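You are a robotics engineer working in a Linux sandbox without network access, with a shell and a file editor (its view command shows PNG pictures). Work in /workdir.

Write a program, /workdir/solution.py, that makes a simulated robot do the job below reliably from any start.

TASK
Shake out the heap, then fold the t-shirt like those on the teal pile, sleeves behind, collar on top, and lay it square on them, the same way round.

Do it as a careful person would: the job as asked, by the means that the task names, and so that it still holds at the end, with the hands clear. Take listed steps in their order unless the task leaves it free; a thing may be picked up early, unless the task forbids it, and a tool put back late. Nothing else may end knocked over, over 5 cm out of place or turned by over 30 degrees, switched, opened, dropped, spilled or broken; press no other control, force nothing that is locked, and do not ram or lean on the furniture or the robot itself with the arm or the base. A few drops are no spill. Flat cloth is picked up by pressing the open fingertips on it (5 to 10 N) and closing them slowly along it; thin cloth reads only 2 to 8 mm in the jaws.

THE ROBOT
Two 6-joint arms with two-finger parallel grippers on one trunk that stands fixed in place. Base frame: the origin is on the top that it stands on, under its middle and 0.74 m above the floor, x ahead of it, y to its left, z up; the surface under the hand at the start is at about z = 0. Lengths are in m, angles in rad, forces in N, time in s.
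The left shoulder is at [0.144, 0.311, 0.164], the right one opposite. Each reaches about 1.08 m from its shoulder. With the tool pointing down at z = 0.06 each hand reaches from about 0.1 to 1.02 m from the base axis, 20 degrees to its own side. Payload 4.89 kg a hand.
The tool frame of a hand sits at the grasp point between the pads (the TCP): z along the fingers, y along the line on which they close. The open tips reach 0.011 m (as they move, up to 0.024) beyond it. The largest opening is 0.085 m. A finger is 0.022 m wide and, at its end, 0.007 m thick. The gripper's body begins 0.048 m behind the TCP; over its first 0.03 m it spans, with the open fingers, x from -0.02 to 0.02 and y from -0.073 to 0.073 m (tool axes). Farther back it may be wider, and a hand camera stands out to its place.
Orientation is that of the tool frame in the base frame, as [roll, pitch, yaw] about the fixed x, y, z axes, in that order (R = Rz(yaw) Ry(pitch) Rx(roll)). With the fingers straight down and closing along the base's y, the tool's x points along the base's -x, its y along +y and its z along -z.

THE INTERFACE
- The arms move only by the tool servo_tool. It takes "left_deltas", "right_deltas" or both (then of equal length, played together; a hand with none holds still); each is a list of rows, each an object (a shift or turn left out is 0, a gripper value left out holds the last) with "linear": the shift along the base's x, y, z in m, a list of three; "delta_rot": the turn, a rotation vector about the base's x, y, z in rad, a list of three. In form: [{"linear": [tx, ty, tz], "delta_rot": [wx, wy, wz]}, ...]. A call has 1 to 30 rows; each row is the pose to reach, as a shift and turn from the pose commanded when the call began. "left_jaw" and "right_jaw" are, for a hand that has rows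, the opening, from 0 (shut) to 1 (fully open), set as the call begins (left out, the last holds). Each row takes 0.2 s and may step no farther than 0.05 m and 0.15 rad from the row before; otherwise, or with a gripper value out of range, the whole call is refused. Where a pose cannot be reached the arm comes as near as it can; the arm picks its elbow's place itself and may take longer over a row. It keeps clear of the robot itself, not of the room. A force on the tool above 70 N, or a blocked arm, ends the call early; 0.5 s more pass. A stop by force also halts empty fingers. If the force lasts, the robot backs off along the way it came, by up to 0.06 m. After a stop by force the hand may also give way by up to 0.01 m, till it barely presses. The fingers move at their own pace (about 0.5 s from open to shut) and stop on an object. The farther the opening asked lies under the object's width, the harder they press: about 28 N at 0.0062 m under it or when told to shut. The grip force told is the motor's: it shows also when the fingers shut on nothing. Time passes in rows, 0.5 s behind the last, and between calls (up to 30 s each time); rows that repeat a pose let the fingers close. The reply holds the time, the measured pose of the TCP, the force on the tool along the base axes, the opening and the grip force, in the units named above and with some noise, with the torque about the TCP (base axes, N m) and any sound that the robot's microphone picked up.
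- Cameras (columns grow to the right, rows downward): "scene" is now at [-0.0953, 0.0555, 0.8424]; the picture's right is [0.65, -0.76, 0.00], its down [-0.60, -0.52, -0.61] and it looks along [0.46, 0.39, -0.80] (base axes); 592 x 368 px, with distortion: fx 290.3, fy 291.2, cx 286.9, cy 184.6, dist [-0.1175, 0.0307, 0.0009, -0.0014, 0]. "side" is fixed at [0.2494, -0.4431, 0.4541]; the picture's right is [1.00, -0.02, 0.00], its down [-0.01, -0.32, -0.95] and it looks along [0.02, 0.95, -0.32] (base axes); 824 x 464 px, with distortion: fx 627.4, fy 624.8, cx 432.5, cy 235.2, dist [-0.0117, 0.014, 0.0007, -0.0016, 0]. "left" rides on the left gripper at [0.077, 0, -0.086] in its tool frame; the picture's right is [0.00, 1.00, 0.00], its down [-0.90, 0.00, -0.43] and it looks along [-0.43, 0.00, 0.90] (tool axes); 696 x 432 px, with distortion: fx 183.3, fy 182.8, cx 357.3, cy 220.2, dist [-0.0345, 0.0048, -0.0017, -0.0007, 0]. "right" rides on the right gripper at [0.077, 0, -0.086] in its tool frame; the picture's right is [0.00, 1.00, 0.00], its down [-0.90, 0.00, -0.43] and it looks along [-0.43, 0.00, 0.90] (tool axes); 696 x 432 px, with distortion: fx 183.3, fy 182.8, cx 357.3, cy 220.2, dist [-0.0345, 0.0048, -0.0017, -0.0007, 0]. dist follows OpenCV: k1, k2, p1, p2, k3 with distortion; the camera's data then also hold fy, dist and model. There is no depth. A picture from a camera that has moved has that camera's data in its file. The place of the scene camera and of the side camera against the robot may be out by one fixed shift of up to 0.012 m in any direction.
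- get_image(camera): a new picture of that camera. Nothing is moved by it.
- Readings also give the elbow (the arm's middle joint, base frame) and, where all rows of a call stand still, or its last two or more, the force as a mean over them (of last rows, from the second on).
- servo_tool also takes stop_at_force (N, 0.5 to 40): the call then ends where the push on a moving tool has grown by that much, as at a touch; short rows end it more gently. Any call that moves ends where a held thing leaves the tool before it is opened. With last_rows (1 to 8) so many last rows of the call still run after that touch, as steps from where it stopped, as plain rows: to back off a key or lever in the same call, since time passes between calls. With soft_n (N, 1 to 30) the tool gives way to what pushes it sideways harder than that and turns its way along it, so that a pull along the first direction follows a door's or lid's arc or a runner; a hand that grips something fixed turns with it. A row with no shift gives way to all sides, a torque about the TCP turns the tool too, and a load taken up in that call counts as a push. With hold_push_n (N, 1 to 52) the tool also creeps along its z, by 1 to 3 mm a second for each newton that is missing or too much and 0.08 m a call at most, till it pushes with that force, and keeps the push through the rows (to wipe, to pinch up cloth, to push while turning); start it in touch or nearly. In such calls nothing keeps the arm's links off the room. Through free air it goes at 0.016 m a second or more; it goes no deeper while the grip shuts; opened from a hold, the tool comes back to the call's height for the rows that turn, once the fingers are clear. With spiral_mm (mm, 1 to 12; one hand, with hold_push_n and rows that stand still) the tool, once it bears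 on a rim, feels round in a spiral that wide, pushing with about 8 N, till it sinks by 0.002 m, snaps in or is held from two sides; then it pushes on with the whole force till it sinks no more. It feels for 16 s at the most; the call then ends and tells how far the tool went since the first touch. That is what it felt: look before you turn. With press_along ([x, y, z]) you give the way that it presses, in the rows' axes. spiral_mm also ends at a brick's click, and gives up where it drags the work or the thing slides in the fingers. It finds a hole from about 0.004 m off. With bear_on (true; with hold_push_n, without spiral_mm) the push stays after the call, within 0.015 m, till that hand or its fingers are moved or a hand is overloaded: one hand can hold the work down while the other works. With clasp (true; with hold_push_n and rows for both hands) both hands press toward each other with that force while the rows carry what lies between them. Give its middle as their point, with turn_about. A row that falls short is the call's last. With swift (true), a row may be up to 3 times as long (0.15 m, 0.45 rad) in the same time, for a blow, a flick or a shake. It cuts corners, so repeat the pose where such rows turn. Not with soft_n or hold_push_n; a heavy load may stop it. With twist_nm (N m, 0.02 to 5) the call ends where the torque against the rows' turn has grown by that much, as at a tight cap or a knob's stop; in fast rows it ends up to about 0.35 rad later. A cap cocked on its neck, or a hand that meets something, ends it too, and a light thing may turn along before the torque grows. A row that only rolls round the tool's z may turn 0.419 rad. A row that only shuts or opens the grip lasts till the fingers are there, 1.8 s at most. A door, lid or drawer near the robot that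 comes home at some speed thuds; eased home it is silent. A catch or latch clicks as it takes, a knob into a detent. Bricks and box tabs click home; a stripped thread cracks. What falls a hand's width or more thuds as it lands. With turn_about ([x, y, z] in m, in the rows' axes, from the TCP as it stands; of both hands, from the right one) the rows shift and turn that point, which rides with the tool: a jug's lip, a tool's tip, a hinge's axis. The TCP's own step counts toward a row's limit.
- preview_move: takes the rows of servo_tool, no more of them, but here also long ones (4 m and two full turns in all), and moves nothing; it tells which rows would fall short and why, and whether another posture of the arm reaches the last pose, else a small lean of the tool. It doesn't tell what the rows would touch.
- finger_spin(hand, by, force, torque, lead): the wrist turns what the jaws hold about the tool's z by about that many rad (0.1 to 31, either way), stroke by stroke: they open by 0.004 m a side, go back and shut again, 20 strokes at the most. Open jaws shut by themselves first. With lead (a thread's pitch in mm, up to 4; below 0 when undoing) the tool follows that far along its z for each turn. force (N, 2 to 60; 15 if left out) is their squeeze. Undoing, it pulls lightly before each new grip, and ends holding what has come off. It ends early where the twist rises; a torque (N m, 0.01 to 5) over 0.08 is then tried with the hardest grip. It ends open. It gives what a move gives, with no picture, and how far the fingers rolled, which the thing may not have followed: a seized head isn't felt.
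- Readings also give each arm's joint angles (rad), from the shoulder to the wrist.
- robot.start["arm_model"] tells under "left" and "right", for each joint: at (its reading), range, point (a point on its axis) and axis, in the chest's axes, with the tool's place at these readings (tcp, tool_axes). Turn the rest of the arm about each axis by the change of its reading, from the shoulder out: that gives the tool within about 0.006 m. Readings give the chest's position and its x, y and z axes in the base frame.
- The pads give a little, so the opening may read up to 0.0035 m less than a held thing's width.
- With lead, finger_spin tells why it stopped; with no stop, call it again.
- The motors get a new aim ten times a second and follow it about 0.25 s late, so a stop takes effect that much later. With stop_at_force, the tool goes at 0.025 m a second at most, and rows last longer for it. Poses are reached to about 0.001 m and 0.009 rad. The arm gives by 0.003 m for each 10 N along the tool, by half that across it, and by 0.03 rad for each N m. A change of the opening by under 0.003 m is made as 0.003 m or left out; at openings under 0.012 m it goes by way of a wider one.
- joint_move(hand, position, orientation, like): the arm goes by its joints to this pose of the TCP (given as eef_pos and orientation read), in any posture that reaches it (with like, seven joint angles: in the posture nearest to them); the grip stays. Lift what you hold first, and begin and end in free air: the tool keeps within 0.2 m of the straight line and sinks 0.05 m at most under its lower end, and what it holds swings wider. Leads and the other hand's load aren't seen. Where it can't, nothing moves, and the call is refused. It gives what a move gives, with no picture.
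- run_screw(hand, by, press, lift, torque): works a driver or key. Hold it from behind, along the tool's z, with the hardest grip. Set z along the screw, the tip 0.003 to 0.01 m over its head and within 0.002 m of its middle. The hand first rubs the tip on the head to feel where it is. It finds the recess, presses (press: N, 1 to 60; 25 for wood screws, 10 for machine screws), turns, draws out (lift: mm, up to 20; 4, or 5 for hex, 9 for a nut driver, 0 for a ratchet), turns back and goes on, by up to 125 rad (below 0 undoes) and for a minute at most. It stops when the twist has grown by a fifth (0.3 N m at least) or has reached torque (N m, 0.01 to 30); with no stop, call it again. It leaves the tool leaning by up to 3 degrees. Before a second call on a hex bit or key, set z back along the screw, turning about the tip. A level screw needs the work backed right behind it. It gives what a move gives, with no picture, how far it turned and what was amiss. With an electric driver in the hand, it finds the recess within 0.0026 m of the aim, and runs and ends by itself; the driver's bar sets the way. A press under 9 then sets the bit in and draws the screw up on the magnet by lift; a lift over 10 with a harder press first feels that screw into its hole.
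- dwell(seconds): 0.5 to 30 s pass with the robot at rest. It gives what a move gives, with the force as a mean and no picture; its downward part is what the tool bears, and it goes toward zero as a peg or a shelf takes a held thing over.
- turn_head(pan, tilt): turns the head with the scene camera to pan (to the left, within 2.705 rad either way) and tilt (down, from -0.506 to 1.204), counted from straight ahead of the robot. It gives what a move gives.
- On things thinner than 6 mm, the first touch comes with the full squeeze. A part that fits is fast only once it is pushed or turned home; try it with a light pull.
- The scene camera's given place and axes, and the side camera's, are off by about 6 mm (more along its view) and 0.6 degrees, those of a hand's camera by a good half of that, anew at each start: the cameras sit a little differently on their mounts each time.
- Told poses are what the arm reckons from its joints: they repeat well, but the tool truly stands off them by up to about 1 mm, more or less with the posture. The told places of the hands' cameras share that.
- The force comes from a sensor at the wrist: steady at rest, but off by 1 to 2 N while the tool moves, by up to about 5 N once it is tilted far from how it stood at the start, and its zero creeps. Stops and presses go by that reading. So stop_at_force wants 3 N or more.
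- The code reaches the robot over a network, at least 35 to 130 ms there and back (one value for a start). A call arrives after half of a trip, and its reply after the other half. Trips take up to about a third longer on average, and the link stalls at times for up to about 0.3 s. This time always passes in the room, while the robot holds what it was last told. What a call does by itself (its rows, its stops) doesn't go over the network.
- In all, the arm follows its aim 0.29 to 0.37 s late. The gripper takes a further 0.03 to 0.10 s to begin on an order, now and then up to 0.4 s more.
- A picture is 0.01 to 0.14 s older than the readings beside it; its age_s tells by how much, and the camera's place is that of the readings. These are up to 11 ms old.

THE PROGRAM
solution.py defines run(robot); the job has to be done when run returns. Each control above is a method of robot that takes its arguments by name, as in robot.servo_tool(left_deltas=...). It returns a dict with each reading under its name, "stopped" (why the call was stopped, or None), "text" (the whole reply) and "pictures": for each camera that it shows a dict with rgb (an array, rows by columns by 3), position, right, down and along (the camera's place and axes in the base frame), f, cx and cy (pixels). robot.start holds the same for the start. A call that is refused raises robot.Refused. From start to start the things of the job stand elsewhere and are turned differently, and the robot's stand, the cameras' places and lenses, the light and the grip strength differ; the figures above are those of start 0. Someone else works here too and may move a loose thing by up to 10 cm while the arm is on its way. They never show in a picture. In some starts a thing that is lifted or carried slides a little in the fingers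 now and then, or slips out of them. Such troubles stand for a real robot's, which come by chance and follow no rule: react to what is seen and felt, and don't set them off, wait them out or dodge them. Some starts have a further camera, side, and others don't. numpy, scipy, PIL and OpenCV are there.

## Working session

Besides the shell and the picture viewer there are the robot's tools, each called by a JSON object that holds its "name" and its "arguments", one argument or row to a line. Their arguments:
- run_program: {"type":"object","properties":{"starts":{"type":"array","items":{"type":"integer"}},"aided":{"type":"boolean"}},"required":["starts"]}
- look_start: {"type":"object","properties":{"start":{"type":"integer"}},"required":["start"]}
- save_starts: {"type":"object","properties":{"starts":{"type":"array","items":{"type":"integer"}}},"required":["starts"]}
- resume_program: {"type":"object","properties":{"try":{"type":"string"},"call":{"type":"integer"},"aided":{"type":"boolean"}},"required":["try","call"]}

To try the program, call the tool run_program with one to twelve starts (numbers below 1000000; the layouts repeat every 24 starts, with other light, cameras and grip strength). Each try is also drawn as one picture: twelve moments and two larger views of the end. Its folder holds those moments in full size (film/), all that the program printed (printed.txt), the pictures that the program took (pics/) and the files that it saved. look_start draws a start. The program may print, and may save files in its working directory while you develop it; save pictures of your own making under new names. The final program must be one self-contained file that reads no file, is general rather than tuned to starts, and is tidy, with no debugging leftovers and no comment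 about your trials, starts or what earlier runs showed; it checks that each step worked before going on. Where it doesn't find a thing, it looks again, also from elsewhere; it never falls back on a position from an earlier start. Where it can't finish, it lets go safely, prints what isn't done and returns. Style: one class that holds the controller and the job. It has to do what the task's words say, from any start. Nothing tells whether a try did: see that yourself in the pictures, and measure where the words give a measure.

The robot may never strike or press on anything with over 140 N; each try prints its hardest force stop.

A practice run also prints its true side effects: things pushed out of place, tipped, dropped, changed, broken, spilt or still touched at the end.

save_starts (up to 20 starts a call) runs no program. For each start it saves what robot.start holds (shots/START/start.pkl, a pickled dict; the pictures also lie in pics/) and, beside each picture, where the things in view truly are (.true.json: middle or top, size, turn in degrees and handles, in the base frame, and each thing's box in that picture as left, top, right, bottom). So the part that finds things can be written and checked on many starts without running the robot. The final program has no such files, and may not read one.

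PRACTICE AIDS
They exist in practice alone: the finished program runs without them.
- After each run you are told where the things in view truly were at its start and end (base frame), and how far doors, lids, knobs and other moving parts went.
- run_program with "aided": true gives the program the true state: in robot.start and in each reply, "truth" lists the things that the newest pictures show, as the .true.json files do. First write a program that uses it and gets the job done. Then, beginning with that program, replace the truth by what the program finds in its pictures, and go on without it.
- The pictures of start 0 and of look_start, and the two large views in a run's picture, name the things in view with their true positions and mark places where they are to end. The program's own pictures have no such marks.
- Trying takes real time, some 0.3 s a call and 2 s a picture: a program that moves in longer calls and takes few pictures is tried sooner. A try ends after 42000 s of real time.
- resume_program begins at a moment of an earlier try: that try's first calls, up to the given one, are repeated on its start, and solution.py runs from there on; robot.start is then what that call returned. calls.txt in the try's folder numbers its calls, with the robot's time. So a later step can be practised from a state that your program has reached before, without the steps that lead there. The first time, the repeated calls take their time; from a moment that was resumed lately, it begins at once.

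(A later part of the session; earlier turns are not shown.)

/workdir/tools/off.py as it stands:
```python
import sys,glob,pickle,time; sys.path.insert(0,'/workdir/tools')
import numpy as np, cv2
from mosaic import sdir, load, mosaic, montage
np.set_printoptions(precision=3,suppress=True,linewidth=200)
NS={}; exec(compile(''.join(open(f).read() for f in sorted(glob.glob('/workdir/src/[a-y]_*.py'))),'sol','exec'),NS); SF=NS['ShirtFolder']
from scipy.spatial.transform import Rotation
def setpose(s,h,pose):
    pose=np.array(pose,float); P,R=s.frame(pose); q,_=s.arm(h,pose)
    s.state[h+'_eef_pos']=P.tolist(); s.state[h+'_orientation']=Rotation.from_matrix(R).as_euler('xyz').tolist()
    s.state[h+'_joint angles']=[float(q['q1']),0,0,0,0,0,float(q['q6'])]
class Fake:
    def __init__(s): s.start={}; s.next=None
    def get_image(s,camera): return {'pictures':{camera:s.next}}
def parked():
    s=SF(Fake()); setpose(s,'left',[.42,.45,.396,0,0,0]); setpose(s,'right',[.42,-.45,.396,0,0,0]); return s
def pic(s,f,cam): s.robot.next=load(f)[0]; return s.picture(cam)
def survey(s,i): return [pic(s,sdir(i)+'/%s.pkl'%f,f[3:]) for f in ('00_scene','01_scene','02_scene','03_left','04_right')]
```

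```bash
cd /workdir && cat src/c_move.py src/z_dev.py; cat tools/ed.py tools/mk.sh; ls tools; ls
```

```text
    # ---------------------------------------------------------------- moving

    def call(self, name, **arguments):
        reply = getattr(self.robot, name)(**arguments)
        if "left_eef_pos" in reply:
            self.state = reply
        return reply

    def fill(self, paths, step, turn):
        """Rows from where the hands are through their waypoints, in step with each other."""
        paths = {hand: np.vstack([self.pose(hand), path]) for hand, path in paths.items()}
        moves = np.diff(list(paths.values()), axis=1)
        counts = np.maximum(np.linalg.norm(moves[..., :3], axis=-1) / step, np.linalg.norm(moves[..., 3:], axis=-1) / turn)
        counts = np.maximum(np.ceil(counts.max(0)), 1).astype(int)
        return {hand: np.vstack([np.linspace(a, b, n + 1)[1:] for a, b, n in zip(path, path[1:], counts)])
                for hand, path in paths.items()}

    def play(self, paths, jaws=None, step=0.046, turn=0.14, **options):
        """Moves the hands through their waypoints together and checks that they arrived."""
        rows = self.fill(paths, step, turn)
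        count = max(map(len, rows.values()))
        for part in np.array_split(np.arange(count), -(-count // 30)):
            arguments = {hand + "_jaw": jaw for hand, jaw in (jaws or {}).items()}
            for hand in rows:
                (tcp, rot), (tcps, rots) = self.frame(self.pose(hand)), self.frame(rows[hand][part])
                turns = Rotation.from_matrix(rots @ rot.T).as_rotvec()
                arguments[hand + "_deltas"] = [{"linear": shift.tolist(), "delta_rot": w.tolist()}
                                               for shift, w in zip(tcps - tcp, turns)]
            stopped = self.call("servo_tool", **arguments, **options)["stopped"]
            if stopped:
                if "outside" in stopped and self.table:
                    self.table = [(normal, offset - 0.01 * wall, wall) for normal, offset, wall in self.table]
                raise RuntimeError("a move was stopped: " + stopped)
            for hand in rows:
                error = self.pose(hand) - rows[hand][part[-1]]
                if np.linalg.norm(error[:3]) > 0.015 or np.linalg.norm(error[3:]) > 0.1:
                    raise RuntimeError(f"the {hand} hand fell short of its goal")

    @staticmethod
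    def duration(a, b):
        return np.maximum(np.linalg.norm((b - a)[..., :3], axis=-1) / 0.45, np.linalg.norm((b - a)[..., 3:], axis=-1) / 1.5)

    def way_round(self, goals, seed):
        """Waypoints that take both hands to their goals, bettered in turn at random, and the room that they lack."""
        random = np.random.default_rng(seed)
        share = np.arange(31) / 30
        spare = np.minimum(0.15 * np.minimum(share, 1 - share) - 0.008, 0.012)

        def rate(hand, vias):
            way = np.concatenate([vias[:, :1]] + [np.linspace(vias[:, k], vias[:, k + 1], 11, axis=1)[:, 1:] for k in range(3)], 1)
            slack, spheres = self.slack(hand, way)
            return slack + 0.003 - min(0, *slack[0, [0, -1]]), spheres

        def lack():
            room = self.apart(rated["left"][1], rated["right"][1]) - spare
            return -min(room.min() - min(0, *room[[0, -1]]), rated["left"][0].min(), rated["right"][0].min())

        best = {hand: np.linspace(self.pose(hand), goals[hand], 4) for hand in HANDS}
        rated = {hand: [x[0] for x in rate(hand, best[hand][None])] for hand in HANDS}
        for attempt, hand in enumerate(HANDS * 12):
            if lack() <= 0:
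                break
            vias = best[hand] + np.zeros((120, 1, 1))
            vias[1::3, 1:3] = best[hand][np.sort(random.integers(0, 4, (40, 2)))]
            vias[2::6, 1:3, 0] = HOME[hand][0] - 0.1
            spread = np.linspace(0, 1.4 - 0.04 * attempt, 120)[:, None, None] * [0.1, 0.15, 0.1, 0.2, 0.25, 0.25]
            vias[:, 1:3] += spread * (0.7 * random.normal(size=(120, 1, 6)) + 0.6 * random.normal(size=(120, 2, 6)))
            vias[1:, 1:3, 2] = np.maximum(vias[1:, 1:3, 2], 0.135)
            slack, spheres = rate(hand, vias)
            cost = (self.strain(slack) + self.strain(self.apart(spheres, rated[OTHER[hand]][1]) - spare)).sum(1)
            k = (cost + 3 * self.duration(vias[:, :-1], vias[:, 1:]).sum(1)).argmin()
            best[hand], rated[hand] = vias[k], (slack[k], spheres[k])
        return {hand: via[1:] for hand, via in best.items()}, lack()

    def travel(self, goals, jaws=None):
        """Takes the empty hands to their goals; if no way is clear or they are held up, by way of their home poses."""
        for attempt, aim in enumerate((goals, goals, HOME, goals, HOME, goals)):
            way, lack = self.way_round(aim, attempt)
            if lack < 0.012 + 0.002 * attempt:
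                with suppress(RuntimeError):
                    self.play(way, jaws, step=0.09, turn=0.28, swift=True)
                    if aim is goals:
                        return
        raise RuntimeError("the hands found no way to their goals")

    def tool_at(self, hand, joints):
        """The TCP's position and orientation at joint angles."""
        model = self.robot.start["arm_model"][hand]
        tcp, rot = np.array(model["tcp"]), Rotation.from_matrix(np.transpose(model["tool_axes"]))
        for k in reversed(range(len(joints))):
            turn = Rotation.from_rotvec((joints[k] - model["at"][k]) * np.array(model["axis"][k]))
            tcp, rot = model["point"][k] + turn.apply(tcp - model["point"][k]), turn * rot
        return {"position": (tcp + self.state["chest position"]).tolist(), "orientation": rot.as_euler("xyz").tolist()}

    def face_forward(self, hand):
        """Turns an arm round, standing upright, if it reaches backward over its shoulder."""
        now = self.state[hand + "_joint angles"][0]
        if abs(self.wrap(now - self.arm(hand, self.pose(hand))[0]["q1"])) > 0.5:
            for base, shoulder, elbow in [(share * now, -0.2, 0.45) for share in (1, 0.5, 0)] + [(0, -0.3, 1.5)]:
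                joints = [base, shoulder, 0.0, elbow, shoulder + elbow, np.pi / 2, 0.0]
                if self.call("joint_move", hand=hand, like=joints, **self.tool_at(hand, joints))["stopped"]:
                    raise RuntimeError(f"the {hand} arm could not be turned round")

    def ring(self, radii, count):
        """The origin and points on circles round it."""
        return np.vstack([[0, 0]] + [r * self.unit(np.arange(count) * 2 * np.pi / count) for r in radii])

    def lens(self, hand):
        """A hand's camera in the axes of its tool."""
        picture, start = self.robot.start["pictures"][hand], self.robot.start
        rot = Rotation.from_euler("xyz", start[hand + "_orientation"]).as_matrix()
        axes = {key: np.asarray(picture[key]) @ rot for key in ("right", "down", "along")}
        return dict(picture, position=(np.asarray(picture["position"]) - start[hand + "_eef_pos"]) @ rot, **axes)

    def look(self, centre, points, height, central=0.3, hands=HANDS, shun=()):
        """Brings a hand camera over a place, with the points in plain sight and its yaw far from those to shun; gives the hand."""
        points = np.c_[points, np.zeros(len(points))]
        best = (np.inf, None, None)
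        for hand in hands:
            lens, other = self.lens(hand), OTHER[hand]
            views = np.array([[*(centre + shift), z, yaw, *lean] for shift in self.ring((0.06, 0.13), 6)
                              for z in (height, height + 0.08) for yaw in np.arange(-4, 4.1, 0.5)
                              for lean in self.ring((0.35,), 6)])
            eyes = views[:, :3].copy()
            rots = self.frame(views)[1]
            views[:, :3] += rots @ ([0, 0, TIP] - lens["position"])
            slack, spheres = self.slack(hand, views)
            inside = self.project(lens, (points - self.frame(views)[0][:, None]) @ rots)[2]
            cost = (self.strain(slack) + 30 * (~inside).mean(1) + 0.25 * self.duration(self.pose(hand), views)
                    + central * (((eyes[:, :2] - centre) / 0.06) ** 2).sum(1) + 3 * (eyes[:, 2] - height)
                    + sum(1.5 * np.cos(views[:, 3] - yaw) for yaw in shun))
            keep = np.argsort(cost)[:700]
            cost[keep] += 30 * self.hidden(eyes[keep], points, *self.screens(hand, views[keep], True)).mean(1)
            keep = keep[np.argsort(cost[keep])[:15]]
            now = self.pose(other)
            rests = np.array([now] + [[x, SIDE[other] * y, z, yaw, 0, 0] for x in (0.2, 0.35, 0.5)
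                                      for y in (0.0, 0.2, 0.35, 0.5, 0.65, 0.8) for z in (0.17, 0.4)
                                      for yaw in (now[3], np.clip(now[3], -1.5, 1.5))])
            rest_slack, rest_spheres = self.slack(other, rests)
            screens, radii = self.screens(other, rests, False)
            total = (cost[keep, None] + self.strain(rest_slack) + 0.25 * self.duration(now, rests)
                     + self.strain(self.apart(spheres[keep, None], rest_spheres[None]) - 0.02)
                     + 30 * self.hidden(eyes[keep, None], points, screens[None], radii).mean(-1))
            i, j = np.unravel_index(total.argmin(), total.shape)
            if total[i, j] < best[0]:
                best = (total[i, j], hand, {hand: views[keep[i]], other: rests[j]})
        self.travel(best[2], {best[1]: 1.0})
        return best[1]

    def holding(self, hand):
        return 0.001 < self.state[hand + "_grip_width"] < 0.025

    def pinch(self, poses, inward):
        """Presses the open fingertips on the cloth and shuts them by steps; a miss is tried farther in."""
        for _ in range(3):
            down = {hand: [pose + [0, 0, 0.02, 0, 0, 0], pose] for hand, pose in poses.items()}
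            self.play(self.ease(down) if len(down) == 2 else down)
            for jaw in (0.5, 0.33, 0.17):
                self.call("servo_tool", hold_push_n=7.0, press_along=[0, 0, -1],
                          **{hand + "_deltas": [{}] for hand in poses}, **{hand + "_jaw": jaw for hand in poses})
            self.call("servo_tool", **{hand + "_deltas": [{}] for hand in poses}, **{hand + "_jaw": 0.0 for hand in poses})
            poses = {hand: pose + np.r_[0.006 * inward[hand], 0, 0, 0, 0]
                     for hand, pose in poses.items() if not self.holding(hand)}
            if not poses:
                return
            self.play({hand: [pose + [0, 0, 0.04, 0, 0, 0]] * 3 for hand, pose in poses.items()}, dict.fromkeys(poses, 0.7))
        raise RuntimeError("the fingers did not catch the cloth")

    def carry(self, first, last):
        """Plays a stretch of the planned paths with cloth in the hands."""
        self.play(self.ease({hand: path[first:last] for hand, path in self.paths.items()}))
        if not all(map(self.holding, HANDS)):
            raise RuntimeError("the cloth slipped out of the fingers")

    def draw_taut(self, slack):
        """Moves the hands apart by steps, from that waypoint toward the next, until the cloth pulls."""
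        left, right = self.paths["left"], self.paths["right"]
        line, span = self.unit(self.angle(left[slack] - right[slack])), np.linalg.norm((left - right)[slack:slack + 2, :2], axis=1)

        def tension():
            return np.subtract(self.state["right_ft_force"], self.state["left_ft_force"])[:2] @ line / 2
        zero = tension()
        for share in np.arange(0.02, span[1] + 0.045 - span[0], 0.02) / (span[1] - span[0]):
            shares = np.r_[share, share, [min(share, 1)] * 4]
            poses = {hand: path[slack] + shares * (path[slack + 1] - path[slack]) for hand, path in self.paths.items()}
            self.play({hand: [pose] for hand, pose in poses.items()})
            if tension() - zero > 1.5:
                break
        for hand, path in self.paths.items():
            path[slack + 1:, :2] += poses[hand][:2] - path[slack + 1, :2]

    def release(self, jaw=0.3):
        """Opens the fingers and leaves by the last two waypoints."""
        paths, self.paths, self.held = self.paths, None, [self.pose(hand)[:2] for hand in HANDS]
        rest = {hand: paths[hand][[-3, -3, -2, -1]] + self.pose(hand) - paths[hand][-3] for hand in HANDS}
        self.play(self.ease(rest), dict.fromkeys(HANDS, jaw))

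    def brush(self, spot, shift):
        """Rests open fingertips lightly on a spot of the pile, if a hand reaches it, and draws them along; in the pile's axes."""
        axes = self.axes(self.pile["heading"])
        poses = np.array([[*(self.pile["centre"] + spot @ axes), self.pile["top"] + 0.02, yaw, *(pitch * axes[0])]
                          for yaw in self.pile["heading"] + np.pi * np.arange(-2, 3) for pitch in np.linspace(-0.45, 0.45, 7)])
        shift, options = np.r_[shift @ axes, 0, 0, 0, 0], []
        for hand in HANDS:
            slack, spheres = self.slack(hand, np.linspace(poses + 1.5 * HOVER, poses + shift - HOVER / 4, 4))
            slack = np.minimum(slack, self.apart(spheres, self.arm(OTHER[hand], HOME[OTHER[hand]])[1])).min(0)
            cost = 2 * self.strain(slack - 0.005) + np.linalg.norm(poses[:, 4:], axis=1) + 0.1 * self.duration(self.pose(hand), poses)
            options.append((cost.min(), hand, cost.argmin()))
        cost, hand, k = min(options)
        if cost < 3:
            self.travel({hand: poses[k] + 1.5 * HOVER, OTHER[hand]: HOME[OTHER[hand]]}, {hand: 1.0})
            with suppress(RuntimeError):
                self.play({hand: [poses[k]]})
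                self.call("servo_tool", stop_at_force=3.0, **{hand + "_deltas": [{"linear": [0, 0, -0.004 * n]} for n in range(1, 8)]})
                self.play({hand: self.pose(hand) + [0, 0, 0.002, 0, 0, 0] + np.outer((0, 0.5, 1), shift)})
            self.play({hand: [self.pose(hand) + HOVER]})

    def let_go(self):
        """Takes what the hands still hold to the nearer end of their paths, opens them and lifts them."""
        paths, self.paths = self.paths, None
        with suppress(RuntimeError, self.robot.Refused):
            if paths and any(self.holding(hand) for hand in HANDS):
                here = sum(np.linalg.norm((path - self.pose(hand))[1:-2, :3], axis=1) for hand, path in paths.items()).argmin() + 1
                rest = np.s_[here:0:-1] if 2 * here < len(paths["left"]) - 1 else np.s_[here:-2]
                self.play(self.ease({hand: path[rest] + [0, 0, 0.015, 0, 0, 0] for hand, path in paths.items()}))
        with suppress(RuntimeError, self.robot.Refused):
            self.play({hand: [self.pose(hand)] * 3 + [self.pose(hand) + HOVER] for hand in HANDS}, dict.fromkeys(HANDS, 0.5))


import os, pickle, time, traceback, builtins, copy
np.set_printoptions(precision=3, suppress=True, linewidth=200)
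_log = None
def log(*a):
    global _log
    _log = _log or open('log.txt', 'a')
    builtins.print(*a, file=_log, flush=True)
class Enough(Exception): pass
class Spy:
    def __init__(s, r): s.r = r
    def __getattr__(s, k): return getattr(s.r, k)
    def get_image(s, **k):
        r = s.r.get_image(**k)
        if r.get('truth') and k['camera'] in HANDS: log('TRUTH', r['truth'])
        return r
class Dev(ShirtFolder):
    step = 'start'; count = 0; extra = True; last = None
    def call(self, name, **k):
        t = time.time(); r = super().call(name, **k); L = self.state
        n = max([len(v) for kk, v in k.items() if kk.endswith('deltas')] + [0])
        log('   ', name, n, 't', L['t'], 'real %.0f' % (time.time() - t), *[x for h in HANDS for x in (h[0].upper(), self.pose(h), L[h + '_ft_force'], L[h + '_grip_width'])], r.get('stopped') or '')
        return r
    def save(self, p, name):
        f = '%02d_%s_%s.pkl' % (self.count, self.step, name); p['pile'] = self.pile and {k: v for k, v in self.pile.items() if k != 'picture'}; pickle.dump((p, None), open(f, 'wb')); self.count += 1; return f
    def picture(self, cam):
        p = super().picture(cam); self.last = (p, self.save(p, 'look' if cam != 'scene' else 'scene')); return p
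    def snap(self, name, cams):
        for cam in cams:
            if self.extra and cam in self.robot.start['pictures']: self.save(ShirtFolder.picture(self, cam), name + cam[:2])
    def take(self, plan, shape):
        cost, paths = plan
        p, f = self.last; p['marks'] = [(k, path[i, :2]) for path in paths.values() for k, i in ((0, 1), (1, -3))]; pickle.dump((p, None), open(f, 'wb'))
        log('PLAN', self.step, 'cost %.1f' % cost, 'apart %.3f' % self.apart(*[self.arm(h, paths[h])[1] for h in HANDS]).min() if len(paths) == 2 else '')
        for h, p in paths.items(): log('PLAN  ', h, 'slack %.3f' % self.slack(h, p)[0].min(), p[1], p[-3], 'spin %.0f leans %.2f %.2f' % (np.degrees(p[-3, 3] - p[1, 3]), np.linalg.norm(p[1, 4:]), np.linalg.norm(p[-3, 4:])))
        r = super().take(plan, shape); log('PINCH', self.step, [self.state[h + '_grip_width'] for h in HANDS]); return r
    def drift(self, *a):
        r = super().drift(*a); log('DRIFT', a[2], DRAG + np.polyval(r, [-0.1, 0.2]), self.shirt); return r
    def check(self):
        if FAULT.get('check'): FAULT['check'] -= 1; log('FAIL injected'); raise RuntimeError('injected')
        log('STEP check', self.state['t']); super().check(); log('DONE check')
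    def carry(self, first, last):
        f = FAULT.get(self.step)
        if f:
            f[0] -= 1
            if f[0] == 0:
                log('INJECT', f); super().carry(first, f[1])
                self.play({h: [self.pose(h)] * 4 for h in f[2]}, dict.fromkeys(f[2], 0.35)); raise RuntimeError('injected')
        if self.step == 'stack' and last == -2:
            self.snap('hang', ('side', 'scene'))
        super().carry(first, last)
    def release(self, *a):
        if self.step == 'stack': self.snap('down', ('side', 'scene', 'left', 'right'))
        super().release(*a)
    def fit_mounts(self, views):
        r = super().fit_mounts(views); log('MOUNTS', r and ({k: 1000 * v for k, v in r[0].items()}, r[1]), [self.find_print(p, self.pile['top'])[2] for _, p in views]); return r
    def see_top(self):
        old, self.step = self.step, 'check'; picture, shape = r = super().see_top(); spots, found, scores = self.find_print(picture, self.pile['top'] + PACKET); d = (found - spots) @ self.axes(self.pile['heading']).T
        log('CHECK', self.state['t'], 'over %.3f' % self.to_box(shape['points'], self.pile).max(), 'along', d[:, 0], 'left', d[:, 1], 'scores', scores, 'aside %.3f' % self.aside(picture, shape)); self.snap('end', ('side', 'scene')); self.step = old; return r
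    def brush(self, spot, shift):
        old = self.step
        if spot[0] < 0: self.see_top()
        log('BRUSH', spot, shift); self.step = 'brush'; super().brush(spot, shift); self.step = old
    def best_place(self, *a):
        t = time.time(); r = super().best_place(*a); log('PLACE' if self.step == 'survey' else 'STAGE', r[0], '%.2f' % r[1], 'cpu %.0f' % (time.time() - t)); return r
    def expect(self, shape, heading, *a):
        log('SIZE', self.step, np.ptp(shape['points'] @ self.axes(heading).T, axis=0)); super().expect(shape, heading, *a)
    def centre_line(self, *a):
        r = super().centre_line(*a); log('FLAT', r); return r
    def flatness(self, *a):
        r = super().flatness(*a); log('AMISS', r); return r
    def find_hem(self, shape, *a):
        r = super().find_hem(shape, *a); log('HEM', np.array(r), 'print %.4f cut %.2f area %.3f length %.3f' % (shape['print'], len(shape['cut']) * CELL, len(shape['points']) * CELL ** 2, np.ptp(shape['points'] @ self.unit(r[0])))); return r
    def find_grips(self, shape):
        c, hang = super().find_grips(shape); f = FAULT.pop('grips', None); a = self.angle(c[0][0] - c[1][0])
        if f == 'blunt': c = [(self.outermost(shape, a + k), a + k) for k in (1.57, -1.57)]
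        if f == 'half': c = [c[0], (self.outermost(shape, a + 2.0), a + 2.0)]
        if f == 'in': c = [c[0], (c[1][0] + 0.04 * self.unit(a), c[1][1])]
        if f == 'swap': self.shirt = self.shirt[0], self.shirt[1] + np.pi
        log('GRIPS', f, hang); return c, hang
    def turn_over(self, shape, outward):
        if FAULT.pop('blind', None): shape = dict(shape, print=0)
        return ShirtFolder.turn_over(self, shape, outward)
    def fit_box(self, *a):
        r = super().fit_box(*a); log('BOX', self.step, r['centre'], '%.3f' % r['heading'], r['size']); return r
def _stage(name):
    f = getattr(Dev, name)
    def g(self, *a, **k):
        if self.state['t'] > LIMIT.get(name, 1e9): raise Enough(name)
        pickle.dump({k: getattr(self, k) for k in ('table', 'pile', 'mounts', 'place', 'shirt')}, open('state_%03d.st' % self.state['t'], 'wb'))
        old = self.step; self.step = name; log('STEP', name, self.state['t'], a if len(str(a)) < 300 else '')
        try: r = f(self, *a, **k)
        except RuntimeError as e: log('FAIL', name, self.state['t'], e); raise
        except (ValueError, IndexError, self.robot.Refused) as e: log('FAIL', name, self.state['t'], traceback.format_exc()); raise
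        finally: self.step = old
        if name == 'spread_out' and FAULT.get('stop') and not FAULT.get('check'): raise Enough('spread')
        log('DONE', name, self.state['t'], [self.pile[k] for k in ('centre', 'heading', 'size', 'top')] if name in ('survey', 'stack') else ''); return r
    setattr(Dev, name, g)
for _n in ('survey', 'spread_out', 'shake_out', 'turn_over', 'fold_side', 'halve', 'stack', 'square_up', 'take_off', 'let_go'): _stage(_n)
def run(robot):
    try: variant(int(os.getcwd().split('start')[-1]))
    except ValueError: LIMIT.clear()
    try: Dev(Spy(robot)).do_job()
    except Enough as e: log('ENOUGH', e); print('practice limit at', e)
    except Exception: log(traceback.format_exc()); print(traceback.format_exc())
def sub(f,a,b):
    f='/workdir/src/'+f; t=open(f).read(); assert t.count(a)==1,(f,a,t.count(a)); open(f,'w').write(t.replace(a,b))
def cut(f,start,end,new):
    f='/workdir/src/'+f; t=open(f).read(); i=t.index(start); j=t.index(end,i) if end else len(t); open(f,'w').write(t[:i]+new+t[j:])
export OMP_NUM_THREADS=1 OPENBLAS_NUM_THREADS=1; cd /workdir
a=(); b=(); i=0; for s in "$@"; do if ((i++%2)); then a+=($s); else b+=($s); fi; done
tools/py tools/mock.py ${a[@]} & tools/py tools/mock.py ${b[@]}; wait
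for s in "$@"; do echo == $s $(grep -E "PLACE" /tmp/mock_start$s/log.txt | sed 's/np.float64//;s/array//')  $(grep -E "PLAN [a-z]" /tmp/mock_start$s/log.txt | awk '{print $4}');  grep -E "NEG|FAIL" /tmp/mock_start$s/log.txt | cut -c1-200; done
allplans.sh
base.py
br.py
bundle.py
calib.py
calib2.py
calib3.py
cam.py
down.py
e1.py
e25.py
e25b.py
ed.py
exp1.py
exp2.py
exp3.py
exp_head.py
fin.py
grid.py
hang.py
hemtest.py
hs.py
hs2.py
kin.py
last.sh
layouts.pkl
leans.py
lim.py
lim2.py
mk.sh
mkset.py
mock.py
mont.py
mosaic.py
off.py
ov.py
places.py
plans.py
posture.py
py
res.py
seq.py
set.pkl
show.py
sides.py
sleeves.py
stackplan.py
t1.py
tables.pkl
tr.py
truth.py
v.py
zoom.py
old
pics
runs
shots
solution.py
src
start0
tools
view
```

```bash
cd /workdir && ls runs | tail -5; ls runs/*040*/ | head -20; f=$(ls -d runs/*040*/*1146*); grep -n -B6 -A3 "fell short" $f/log.txt | cut -c1-260 | head -80; f=$(ls -d runs/*040*/*1144*); grep -n -B8 -A3 "fell short" $f/log.txt | cut -c1-260 | head -40
```

```text
040_start1141
040_start1144
040_start1145
040_start1146
040_start1151
runs/040_start1128/:
00_survey_scene.pkl
01_survey_scene.pkl
02_survey_scene.pkl
03_survey_look.pkl
04_survey_look.pkl
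05_survey_look.pkl
06_survey_look.pkl
07_survey_look.pkl
08_survey_look.pkl
09_survey_look.pkl
10_survey_look.pkl
11_spread_out_look.pkl
12_shake_out_scene.pkl
13_spread_out_look.pkl
14_spread_out_look.pkl
15_shake_out_scene.pkl
16_spread_out_look.pkl
17_shake_out_scene.pkl
18_spread_out_look.pklls: cannot access 'runs/*040*/*1146*': No such file or directory
grep: /log.txt: No such file or directory
ls: cannot access 'runs/*040*/*1144*': No such file or directory
grep: /log.txt: No such file or directory
```

```bash
cd /workdir; cat tools/mock.py
```

```text
"""kinematic mock: no cloth physics; the shirt's outline is scripted by stage"""
from off import *
import os
src=''.join(open(f).read() for f in sorted(glob.glob('/workdir/src/*.py'))); G={}; exec(compile(src,'solution','exec'),G); open('/tmp/sol.py','w').write(src)
L=pickle.load(open('/workdir/tools/layouts.pkl','rb'))
class Mock:
    class Refused(Exception): pass
    def __init__(m,i):
        m.i=i; m.start=pickle.load(open('/workdir/shots/%d/start.pkl'%i,'rb')); m.s=s=SF(m); s.state=dict(m.start); s.table=L[i]['table']; s.pile=L[i]['pile']; m.worst={}; m.n=0; m.rel=[]; rg=np.random.default_rng(i); m.err={h:rg.normal(size=6)*[.0035,.0035,.005,.006,.006,.006] for h in ('left','right')}; G['log']('TRUE',{k:1000*v for k,v in m.err.items()},L[i]['pile']['centre'],L[i]['pile']['heading'])
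        c=L[i]['cuffs']; a=s.angle(c[1]-c[0]); m.poly=c.mean(0)+np.array([(-.125,.012),(-.08,-.05),(-.04,-.09),(.04,-.09),(.085,-.04),(.126,0),(.085,.04),(.04,.09),(-.04,.09),(-.07,.05)])@s.axes(a); m.print=None
    def reply(m): return dict(m.s.state,stopped=None)
    def turn_head(m,pan,tilt): m.s.state['head pan, tilt']=[pan,tilt]; m.s.state['t']+=1.3; return m.reply()
    def dwell(m,seconds): m.s.state['t']+=seconds; return m.reply()
    def servo_tool(m,**k):
        s=m.s; P={}; n=0
        for h in ('left','right'):
            rows=k.get(h+'_deltas')
            if rows is None: continue
            assert 0<len(rows)<=30 and n in(0,len(rows)); n=len(rows)
            p0,R0=s.frame(s.pose(h)); pl,Rl=p0,R0; P[h]=[]; f=3 if k.get('swift') else 1
            for r in rows:
                p=p0+r.get('linear',[0,0,0]); R=Rotation.from_rotvec(r.get('delta_rot',[0,0,0])).as_matrix()@R0
                assert np.linalg.norm(p-pl)<=0.05*f and Rotation.from_matrix(R@Rl.T).magnitude()<=0.15*f,(p-pl,Rotation.from_matrix(R@Rl.T).magnitude())
                pl,Rl=p,R; s.state[h+'_eef_pos']=p.tolist(); s.state[h+'_orientation']=Rotation.from_matrix(R).as_euler('xyz').tolist(); q=s.pose(h); setpose(s,h,q); P[h].append(q)
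            if h+'_jaw' in k:
                was=s.state[h+'_grip_width']; s.state[h+'_grip_width']=max(0.085*k[h+'_jaw'],0.004)
                if was<0.005 and k[h+'_jaw']>0: m.rel.append(P[h][0][:2])
                if k[h+'_jaw']==0: m.got=np.array([s.pose(x)[:2] for x in ('left','right')])
        sp={}
        for h in ('left','right'):
            sl,sp[h]=s.slack(h,np.array(P.get(h,[s.pose(h)]*n))); key=(m.job.step,'free' if k.get('swift') else 'work'); m.worst[key]=min(m.worst.get(key,1),sl.min())
            if sl.min()<-0.008: G['log']('NEG',h,np.round(sl,3),P.get(h,[0]*n)[sl.argmin()])
        ap=s.apart(sp['left'],sp['right']); m.worst[key]=min(m.worst[key],ap.min())
        if ap.min()<-0.008: G['log']('NEG apart',np.round(ap,3))
        if m.job.paths: m.job.lastpaths=m.job.paths
        span=np.linalg.norm((s.pose('left')-s.pose('right'))[:2]); pull=3*(span>(0.39 if m.n==0 else 0.125 if m.n==6 else 0.235))*s.unit(s.angle(s.pose('left')-s.pose('right')))
        s.state['left_ft_force']=np.r_[-pull,0].round(1).tolist(); s.state['right_ft_force']=np.r_[pull,0].round(1).tolist()
        if m.rel: m.released(np.array(m.rel)); m.rel=[]
        s.state['t']=round(s.state['t']+0.2*n+0.6+(0.6 if 'hold_push_n' in k else 0),1); return m.reply()
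    def released(m,p):
        s=m.s; m.n+=1; c=p.mean(0); a=s.angle(p[0]-p[-1])-np.pi/2; sym=lambda h:np.vstack([h,np.array(h)[::-1]*[1,-1]])
        if m.n==1: a=m.job.shirt[1]+np.pi
        if m.n==1: m.poly=c+sym([(-.31,.157),(-.07,.157),(-.05,.22),(.015,.25)])@s.axes(a); m.print=c-0.05*s.unit(a)
        if m.n==2: a=a+np.pi*(np.cos(a-m.job.place[1])<0); m.c,m.a=c-0.17*s.unit(a),a; m.half=np.array([(0.22,0.157),(-0.04,0.157),(-0.03,0.215),(-0.11,0.26),(-0.21,0.058),(-0.22,0.05),(-0.212,0)]); m.poly=m.c+sym(m.half)@s.axes(a); m.print=None
        strip=np.array([(.22,.08),(-.2,.08),(-.21,.058),(-.22,.05),(-.212,0)])
        if m.n==3:
            sg=np.sign((m.got.mean(0)-m.c)@s.axes(m.a)[1]); m.poly=m.c+np.vstack([strip,m.half[::-1]*[1,-1]])*[1,sg]@s.axes(m.a)
        if m.n==4: m.poly=m.c+sym(strip)@s.axes(m.a)
        if m.n==5:
            sg=np.sign((c-m.c)@s.unit(m.a)); m.poly=m.c+sym([(.245,0),(.25,.05),(.225,.085),(.025,.085)])@s.axes(m.a)*sg; m.print=m.c+0.1*s.unit(m.a)*sg
        if m.n==6: m.poly=None
        if m.n>=7:
            P=m.job.lastpaths; a=s.angle((P['left'][-3]+P['right'][-3]-P['left'][-7]-P['right'][-7])[:2]); m.poly=c+sym([(-.4,.11),(-.1,.12),(-.05,.15),(.025,.08)])@s.axes(a); m.print=None
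    def get_image(m,camera):
        s=m.s
        if camera in('scene','side'):
            k=int(round(s.state['head pan, tilt'][0]/0.9))+1; return {'pictures':{camera:load(sdir(m.i)+'/%02d_scene.pkl'%k)[0]}}
        l=s.lens(camera); P,R=s.frame(s.pose(camera)); p=dict(l,position=P+R@l['position'],**{k:R@l[k] for k in('right','down','along')})
        im=np.full(l['rgb'].shape,150,'u1'); told=p; p=s.remount(p,m.err[camera])
        def draw(poly,z,col):
            poly=np.vstack([np.linspace(a,b,12) for a,b in zip(poly,np.roll(poly,-1,0))]); u,v,ok=s.project(p,np.c_[poly,np.full(len(poly),z)])
            if ok.sum()>2: cv2.fillPoly(im,[np.round(np.c_[u,v][ok]*16).astype('i4')],col,cv2.LINE_AA,4)
        star=np.array([(0.045 if k%2 else 0.025)*s.unit(k*np.pi/6) for k in range(12)])
        if m.poly is not None: draw(m.poly,0.004,(45,110,100))
        if m.poly is not None and m.print is not None: draw(m.print+star,0.004,(160,160,160))
        q=s.pile; draw(q['centre']+q['size']/2*np.array([(1,1),(1,-1),(-1,-1),(-1,1)])@s.axes(q['heading']),0.038,(45,110,100)); [draw(q['centre']+(o+k*star)@s.axes(q['heading']),0.038,(160,160,160)) for o,k in (((-.03,0),1),((-.085,.05),.5),((-.085,-.05),.5),((-.01,.06),.25),((-.01,-.06),.25))]
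        told['rgb']=im; return {'pictures':{camera:told}}
if __name__=='__main__':
    for i in map(int,sys.argv[1:]):
        d='/tmp/mock_start%d'%i; os.system('rm -rf %s; mkdir %s'%(d,d)); os.chdir(d); G['_log']=None; G['variant'](i); G['LIMIT'].clear(); t=time.time()
        m=Mock(i); m.job=G['Dev'](m); m.job.extra=False; m.job.do_job()
        print(i,'t',m.s.state['t'],'cpu %.0f'%(time.time()-t),'released',m.n,{k:round(float(v),3) for k,v in m.worst.items() if v<-0.002},flush=True)
```

```bash
cd /workdir && f=runs/040_start1146; grep -n -B7 -A1 "fell short" $f/log.txt | cut -c1-260 | head -90; f=runs/040_start1144; grep -n -B12 -A3 "fell short" $f/log.txt | cut -c1-260 | head -40
```

```text
189-STEP shake_out 253.0 
190-STAGE [0.36 0.  ] 2.23 cpu 17
191-PLAN shake_out cost 3.2 apart 0.019
192-PLAN   left slack 0.021 [ 0.14  -0.129  0.051 -1.709  0.128  0.487] [ 0.521 -0.12   0.04  -2.487  0.178  0.094] spin -45 leans 0.50 0.20
193-PLAN   right slack 0.001 [ 0.122 -0.256  0.047  2.232 -0.029  0.135] [ 0.434 -0.187  0.04   1.454 -0.237 -0.304] spin -45 leans 0.14 0.39
194-    servo_tool 9 t 272.9 real 17 L [ 0.14  -0.128  0.179 -1.709  0.129  0.483] [0.1, 1.4, -0.4] 0.0595 R [ 0.123 -0.256  0.174  2.232 -0.025  0.132] [0.1, 0.3, 1.1] 0.06 
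195-    servo_tool 4 t 274.6 real 14 L [ 0.14  -0.13   0.051 -1.708  0.129  0.488] [0.3, 1.2, -0.5] 0.06 R [ 0.122 -0.256  0.064  2.238 -0.062  0.166] [0.1, 0.0, 1.3] 0.06 
196:FAIL shake_out 274.6 the right hand fell short of its goal
197:FAIL take_off 274.6 the right hand fell short of its goal
198-STEP let_go 274.6 ()
--
205-STEP shake_out 278.1 
206-STAGE [0.36 0.  ] 2.23 cpu 15
207-PLAN shake_out cost 3.2 apart 0.019
208-PLAN   left slack 0.021 [ 0.141 -0.129  0.051 -1.709  0.128  0.487] [ 0.521 -0.12   0.04  -2.487  0.178  0.094] spin -45 leans 0.50 0.20
209-PLAN   right slack 0.001 [ 0.123 -0.256  0.047  2.232 -0.029  0.135] [ 0.434 -0.187  0.04   1.454 -0.237 -0.304] spin -45 leans 0.14 0.39
210-    servo_tool 3 t 295.8 real 14 L [ 0.141 -0.129  0.178 -1.715  0.125  0.481] [-0.2, 1.7, -0.9] 0.06 R [ 0.122 -0.256  0.175  2.233 -0.014  0.137] [0.0, 0.1, 0.9] 0.06 
211-    servo_tool 4 t 297.5 real 12 L [ 0.14  -0.13   0.051 -1.703  0.128  0.485] [0.0, 1.6, -0.4] 0.06 R [ 0.124 -0.256  0.063  2.228 -0.066  0.168] [0.1, -0.2, 1.0] 0.06 
212:FAIL shake_out 297.5 the right hand fell short of its goal
213:FAIL take_off 297.5 the right hand fell short of its goal
214-STEP let_go 297.5 ()
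--
221-STEP shake_out 301.1 
222-STAGE [0.36 0.  ] 2.23 cpu 18
223-PLAN shake_out cost 3.2 apart 0.019
224-PLAN   left slack 0.021 [ 0.142 -0.129  0.051 -1.709  0.128  0.487] [ 0.521 -0.12   0.04  -2.487  0.178  0.094] spin -45 leans 0.50 0.20
225-PLAN   right slack 0.001 [ 0.124 -0.256  0.047  2.232 -0.029  0.135] [ 0.434 -0.187  0.04   1.454 -0.237 -0.304] spin -45 leans 0.14 0.39
226-    servo_tool 3 t 319.7 real 14 L [ 0.142 -0.129  0.179 -1.709  0.12   0.48 ] [0.4, 1.6, -0.6] 0.06 R [ 0.123 -0.256  0.175  2.227 -0.019  0.133] [0.0, -0.1, 0.7] 0.0592 
227-    servo_tool 4 t 321.4 real 10 L [ 0.142 -0.13   0.05  -1.709  0.129  0.486] [-0.1, 1.4, -0.9] 0.06 R [ 0.124 -0.256  0.062  2.233 -0.055  0.16 ] [0.0, 0.0, 1.3] 0.0592 
228:FAIL shake_out 321.4 the right hand fell short of its goal
229:FAIL take_off 321.4 the right hand fell short of its goal
230-STEP let_go 321.4 ()
--
237-STEP shake_out 324.9 
238-STAGE [0.36 0.  ] 2.23 cpu 18
239-PLAN shake_out cost 3.2 apart 0.019
240-PLAN   left slack 0.021 [ 0.142 -0.129  0.051 -1.709  0.128  0.487] [ 0.521 -0.12   0.04  -2.487  0.178  0.094] spin -45 leans 0.50 0.20
241-PLAN   right slack 0.001 [ 0.124 -0.256  0.047  2.232 -0.029  0.135] [ 0.434 -0.187  0.04   1.454 -0.237 -0.304] spin -45 leans 0.14 0.39
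242-    servo_tool 3 t 343.2 real 13 L [ 0.143 -0.129  0.179 -1.706  0.125  0.479] [0.0, 1.2, -1.2] 0.06 R [ 0.123 -0.256  0.175  2.234 -0.025  0.129] [0.1, 0.2, 1.1] 0.06 
243-    servo_tool 4 t 345.0 real 9 L [ 0.142 -0.13   0.051 -1.715  0.136  0.492] [-0.2, 1.5, -0.6] 0.06 R [ 0.125 -0.256  0.062  2.229 -0.056  0.166] [0.2, -0.5, 1.4] 0.06 
244:FAIL shake_out 345.0 the right hand fell short of its goal
245:FAIL take_off 345.0 the right hand fell short of its goal
246-STEP let_go 345.0 ()
37-PLAN   left slack 0.011 [ 0.18  -0.234  0.007 -2.883  0.468  0.186] [ 0.23  -0.105  0.04  -3.176  0.002  0.06 ] spin -17 leans 0.50 0.06
38-PLAN   right slack 0.016 [ 0.224 -0.38   0.007  0.47   0.473  0.173] [ 0.23  -0.495  0.04   0.177  0.152 -0.2  ] spin -17 leans 0.50 0.25
39-    servo_tool 10 t 77.4 real 12 L [ 0.18  -0.234  0.135 -2.886  0.465  0.189] [-1.1, 0.2, -1.0] 0.0592 R [ 0.224 -0.381  0.135  0.471  0.473  0.176] [-0.8, -0.4, 0.4] 0.0599 
40-    servo_tool 4 t 80.5 real 134 L [ 0.18  -0.235  0.007 -2.881  0.502  0.218] [-1.1, -0.2, -0.7] 0.0592 R [ 0.224 -0.38   0.008  0.469  0.478  0.166] [-0.4, -0.9, 5.1] 0.0605 
41-    servo_tool 1 t 82.2 real 108 L [ 0.18  -0.235  0.006 -2.879  0.507  0.218] [-2.5, -0.4, 9.0] 0.0425 R [ 0.224 -0.38   0.009  0.472  0.475  0.167] [-1.1, -0.9, 7.0] 0.0428 
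42-    servo_tool 1 t 83.6 real 85 L [ 0.181 -0.234  0.007 -2.879  0.506  0.214] [-0.1, 3.4, 7.4] 0.0284 R [ 0.225 -0.38   0.01   0.471  0.472  0.17 ] [-1.2, 1.4, 8.7] 0.0281 
43-    servo_tool 1 t 85.0 real 91 L [ 0.181 -0.235  0.007 -2.882  0.506  0.225] [-0.4, -0.3, 6.2] 0.014 R [ 0.225 -0.38   0.011  0.466  0.478  0.169] [-1.3, 1.7, 6.4] 0.0148 
44-    servo_tool 1 t 90.8 real 452 L [ 0.181 -0.235  0.007 -2.883  0.506  0.223] [-0.9, -1.9, 5.7] 0.0032 R [ 0.225 -0.38   0.011  0.467  0.479  0.168] [-1.5, -0.4, 8.4] 0.0068 
45-PINCH shake_out [0.0032, 0.0068]
46-    servo_tool 19 t 96.4 real 278 L [ 0.569 -0.223  0.396 -3.174 -0.14   0.252] [-2.1, -0.4, -0.5] 0.0029 R [ 0.569 -0.378  0.398  0.179  0.01  -0.053] [0.3, 0.0, -0.9] 0.0065 
47-    servo_tool 1 t 97.3 real 43 L [ 0.571 -0.215  0.4   -3.176 -0.13   0.19 ] [-1.5, -2.1, -0.6] 0.0029 R [ 0.57  -0.386  0.4    0.171  0.011 -0.062] [-0.3, 1.6, -0.5] 0.0065 
48-    servo_tool 15 t 99.1 real 81 L [ 0.546 -0.213  0.365 -3.179  0.     0.063] [-1.1, -2.9, -0.1] 0.0029 R [ 0.57  -0.386  0.399  0.184  0.004 -0.062] [-1.2, 2.4, -1.5] 0.0065 
49:FAIL shake_out 99.1 the left hand fell short of its goal
50:FAIL spread_out 99.1 the left hand fell short of its goal
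51:FAIL fold_side 99.1 the left hand fell short of its goal
52-STEP let_go 99.1 ()
53-    servo_tool 15 t 103.0 real 168 L [ 0.229 -0.213  0.054 -3.171  0.134  0.193] [-1.0, -1.6, -0.4] 0.0029 R [ 0.231 -0.387  0.056  0.179  0.364  0.013] [-0.1, 1.8, 0.3] 0.0065 
54-    servo_tool 5 t 105.9 real 61 L [ 0.23  -0.213  0.139 -3.176  0.136  0.192] [-1.7, -0.2, -0.6] 0.0428 R [ 0.231 -0.387  0.141  0.17   0.364  0.01 ] [-0.6, -0.6, -0.8] 0.0425 
```

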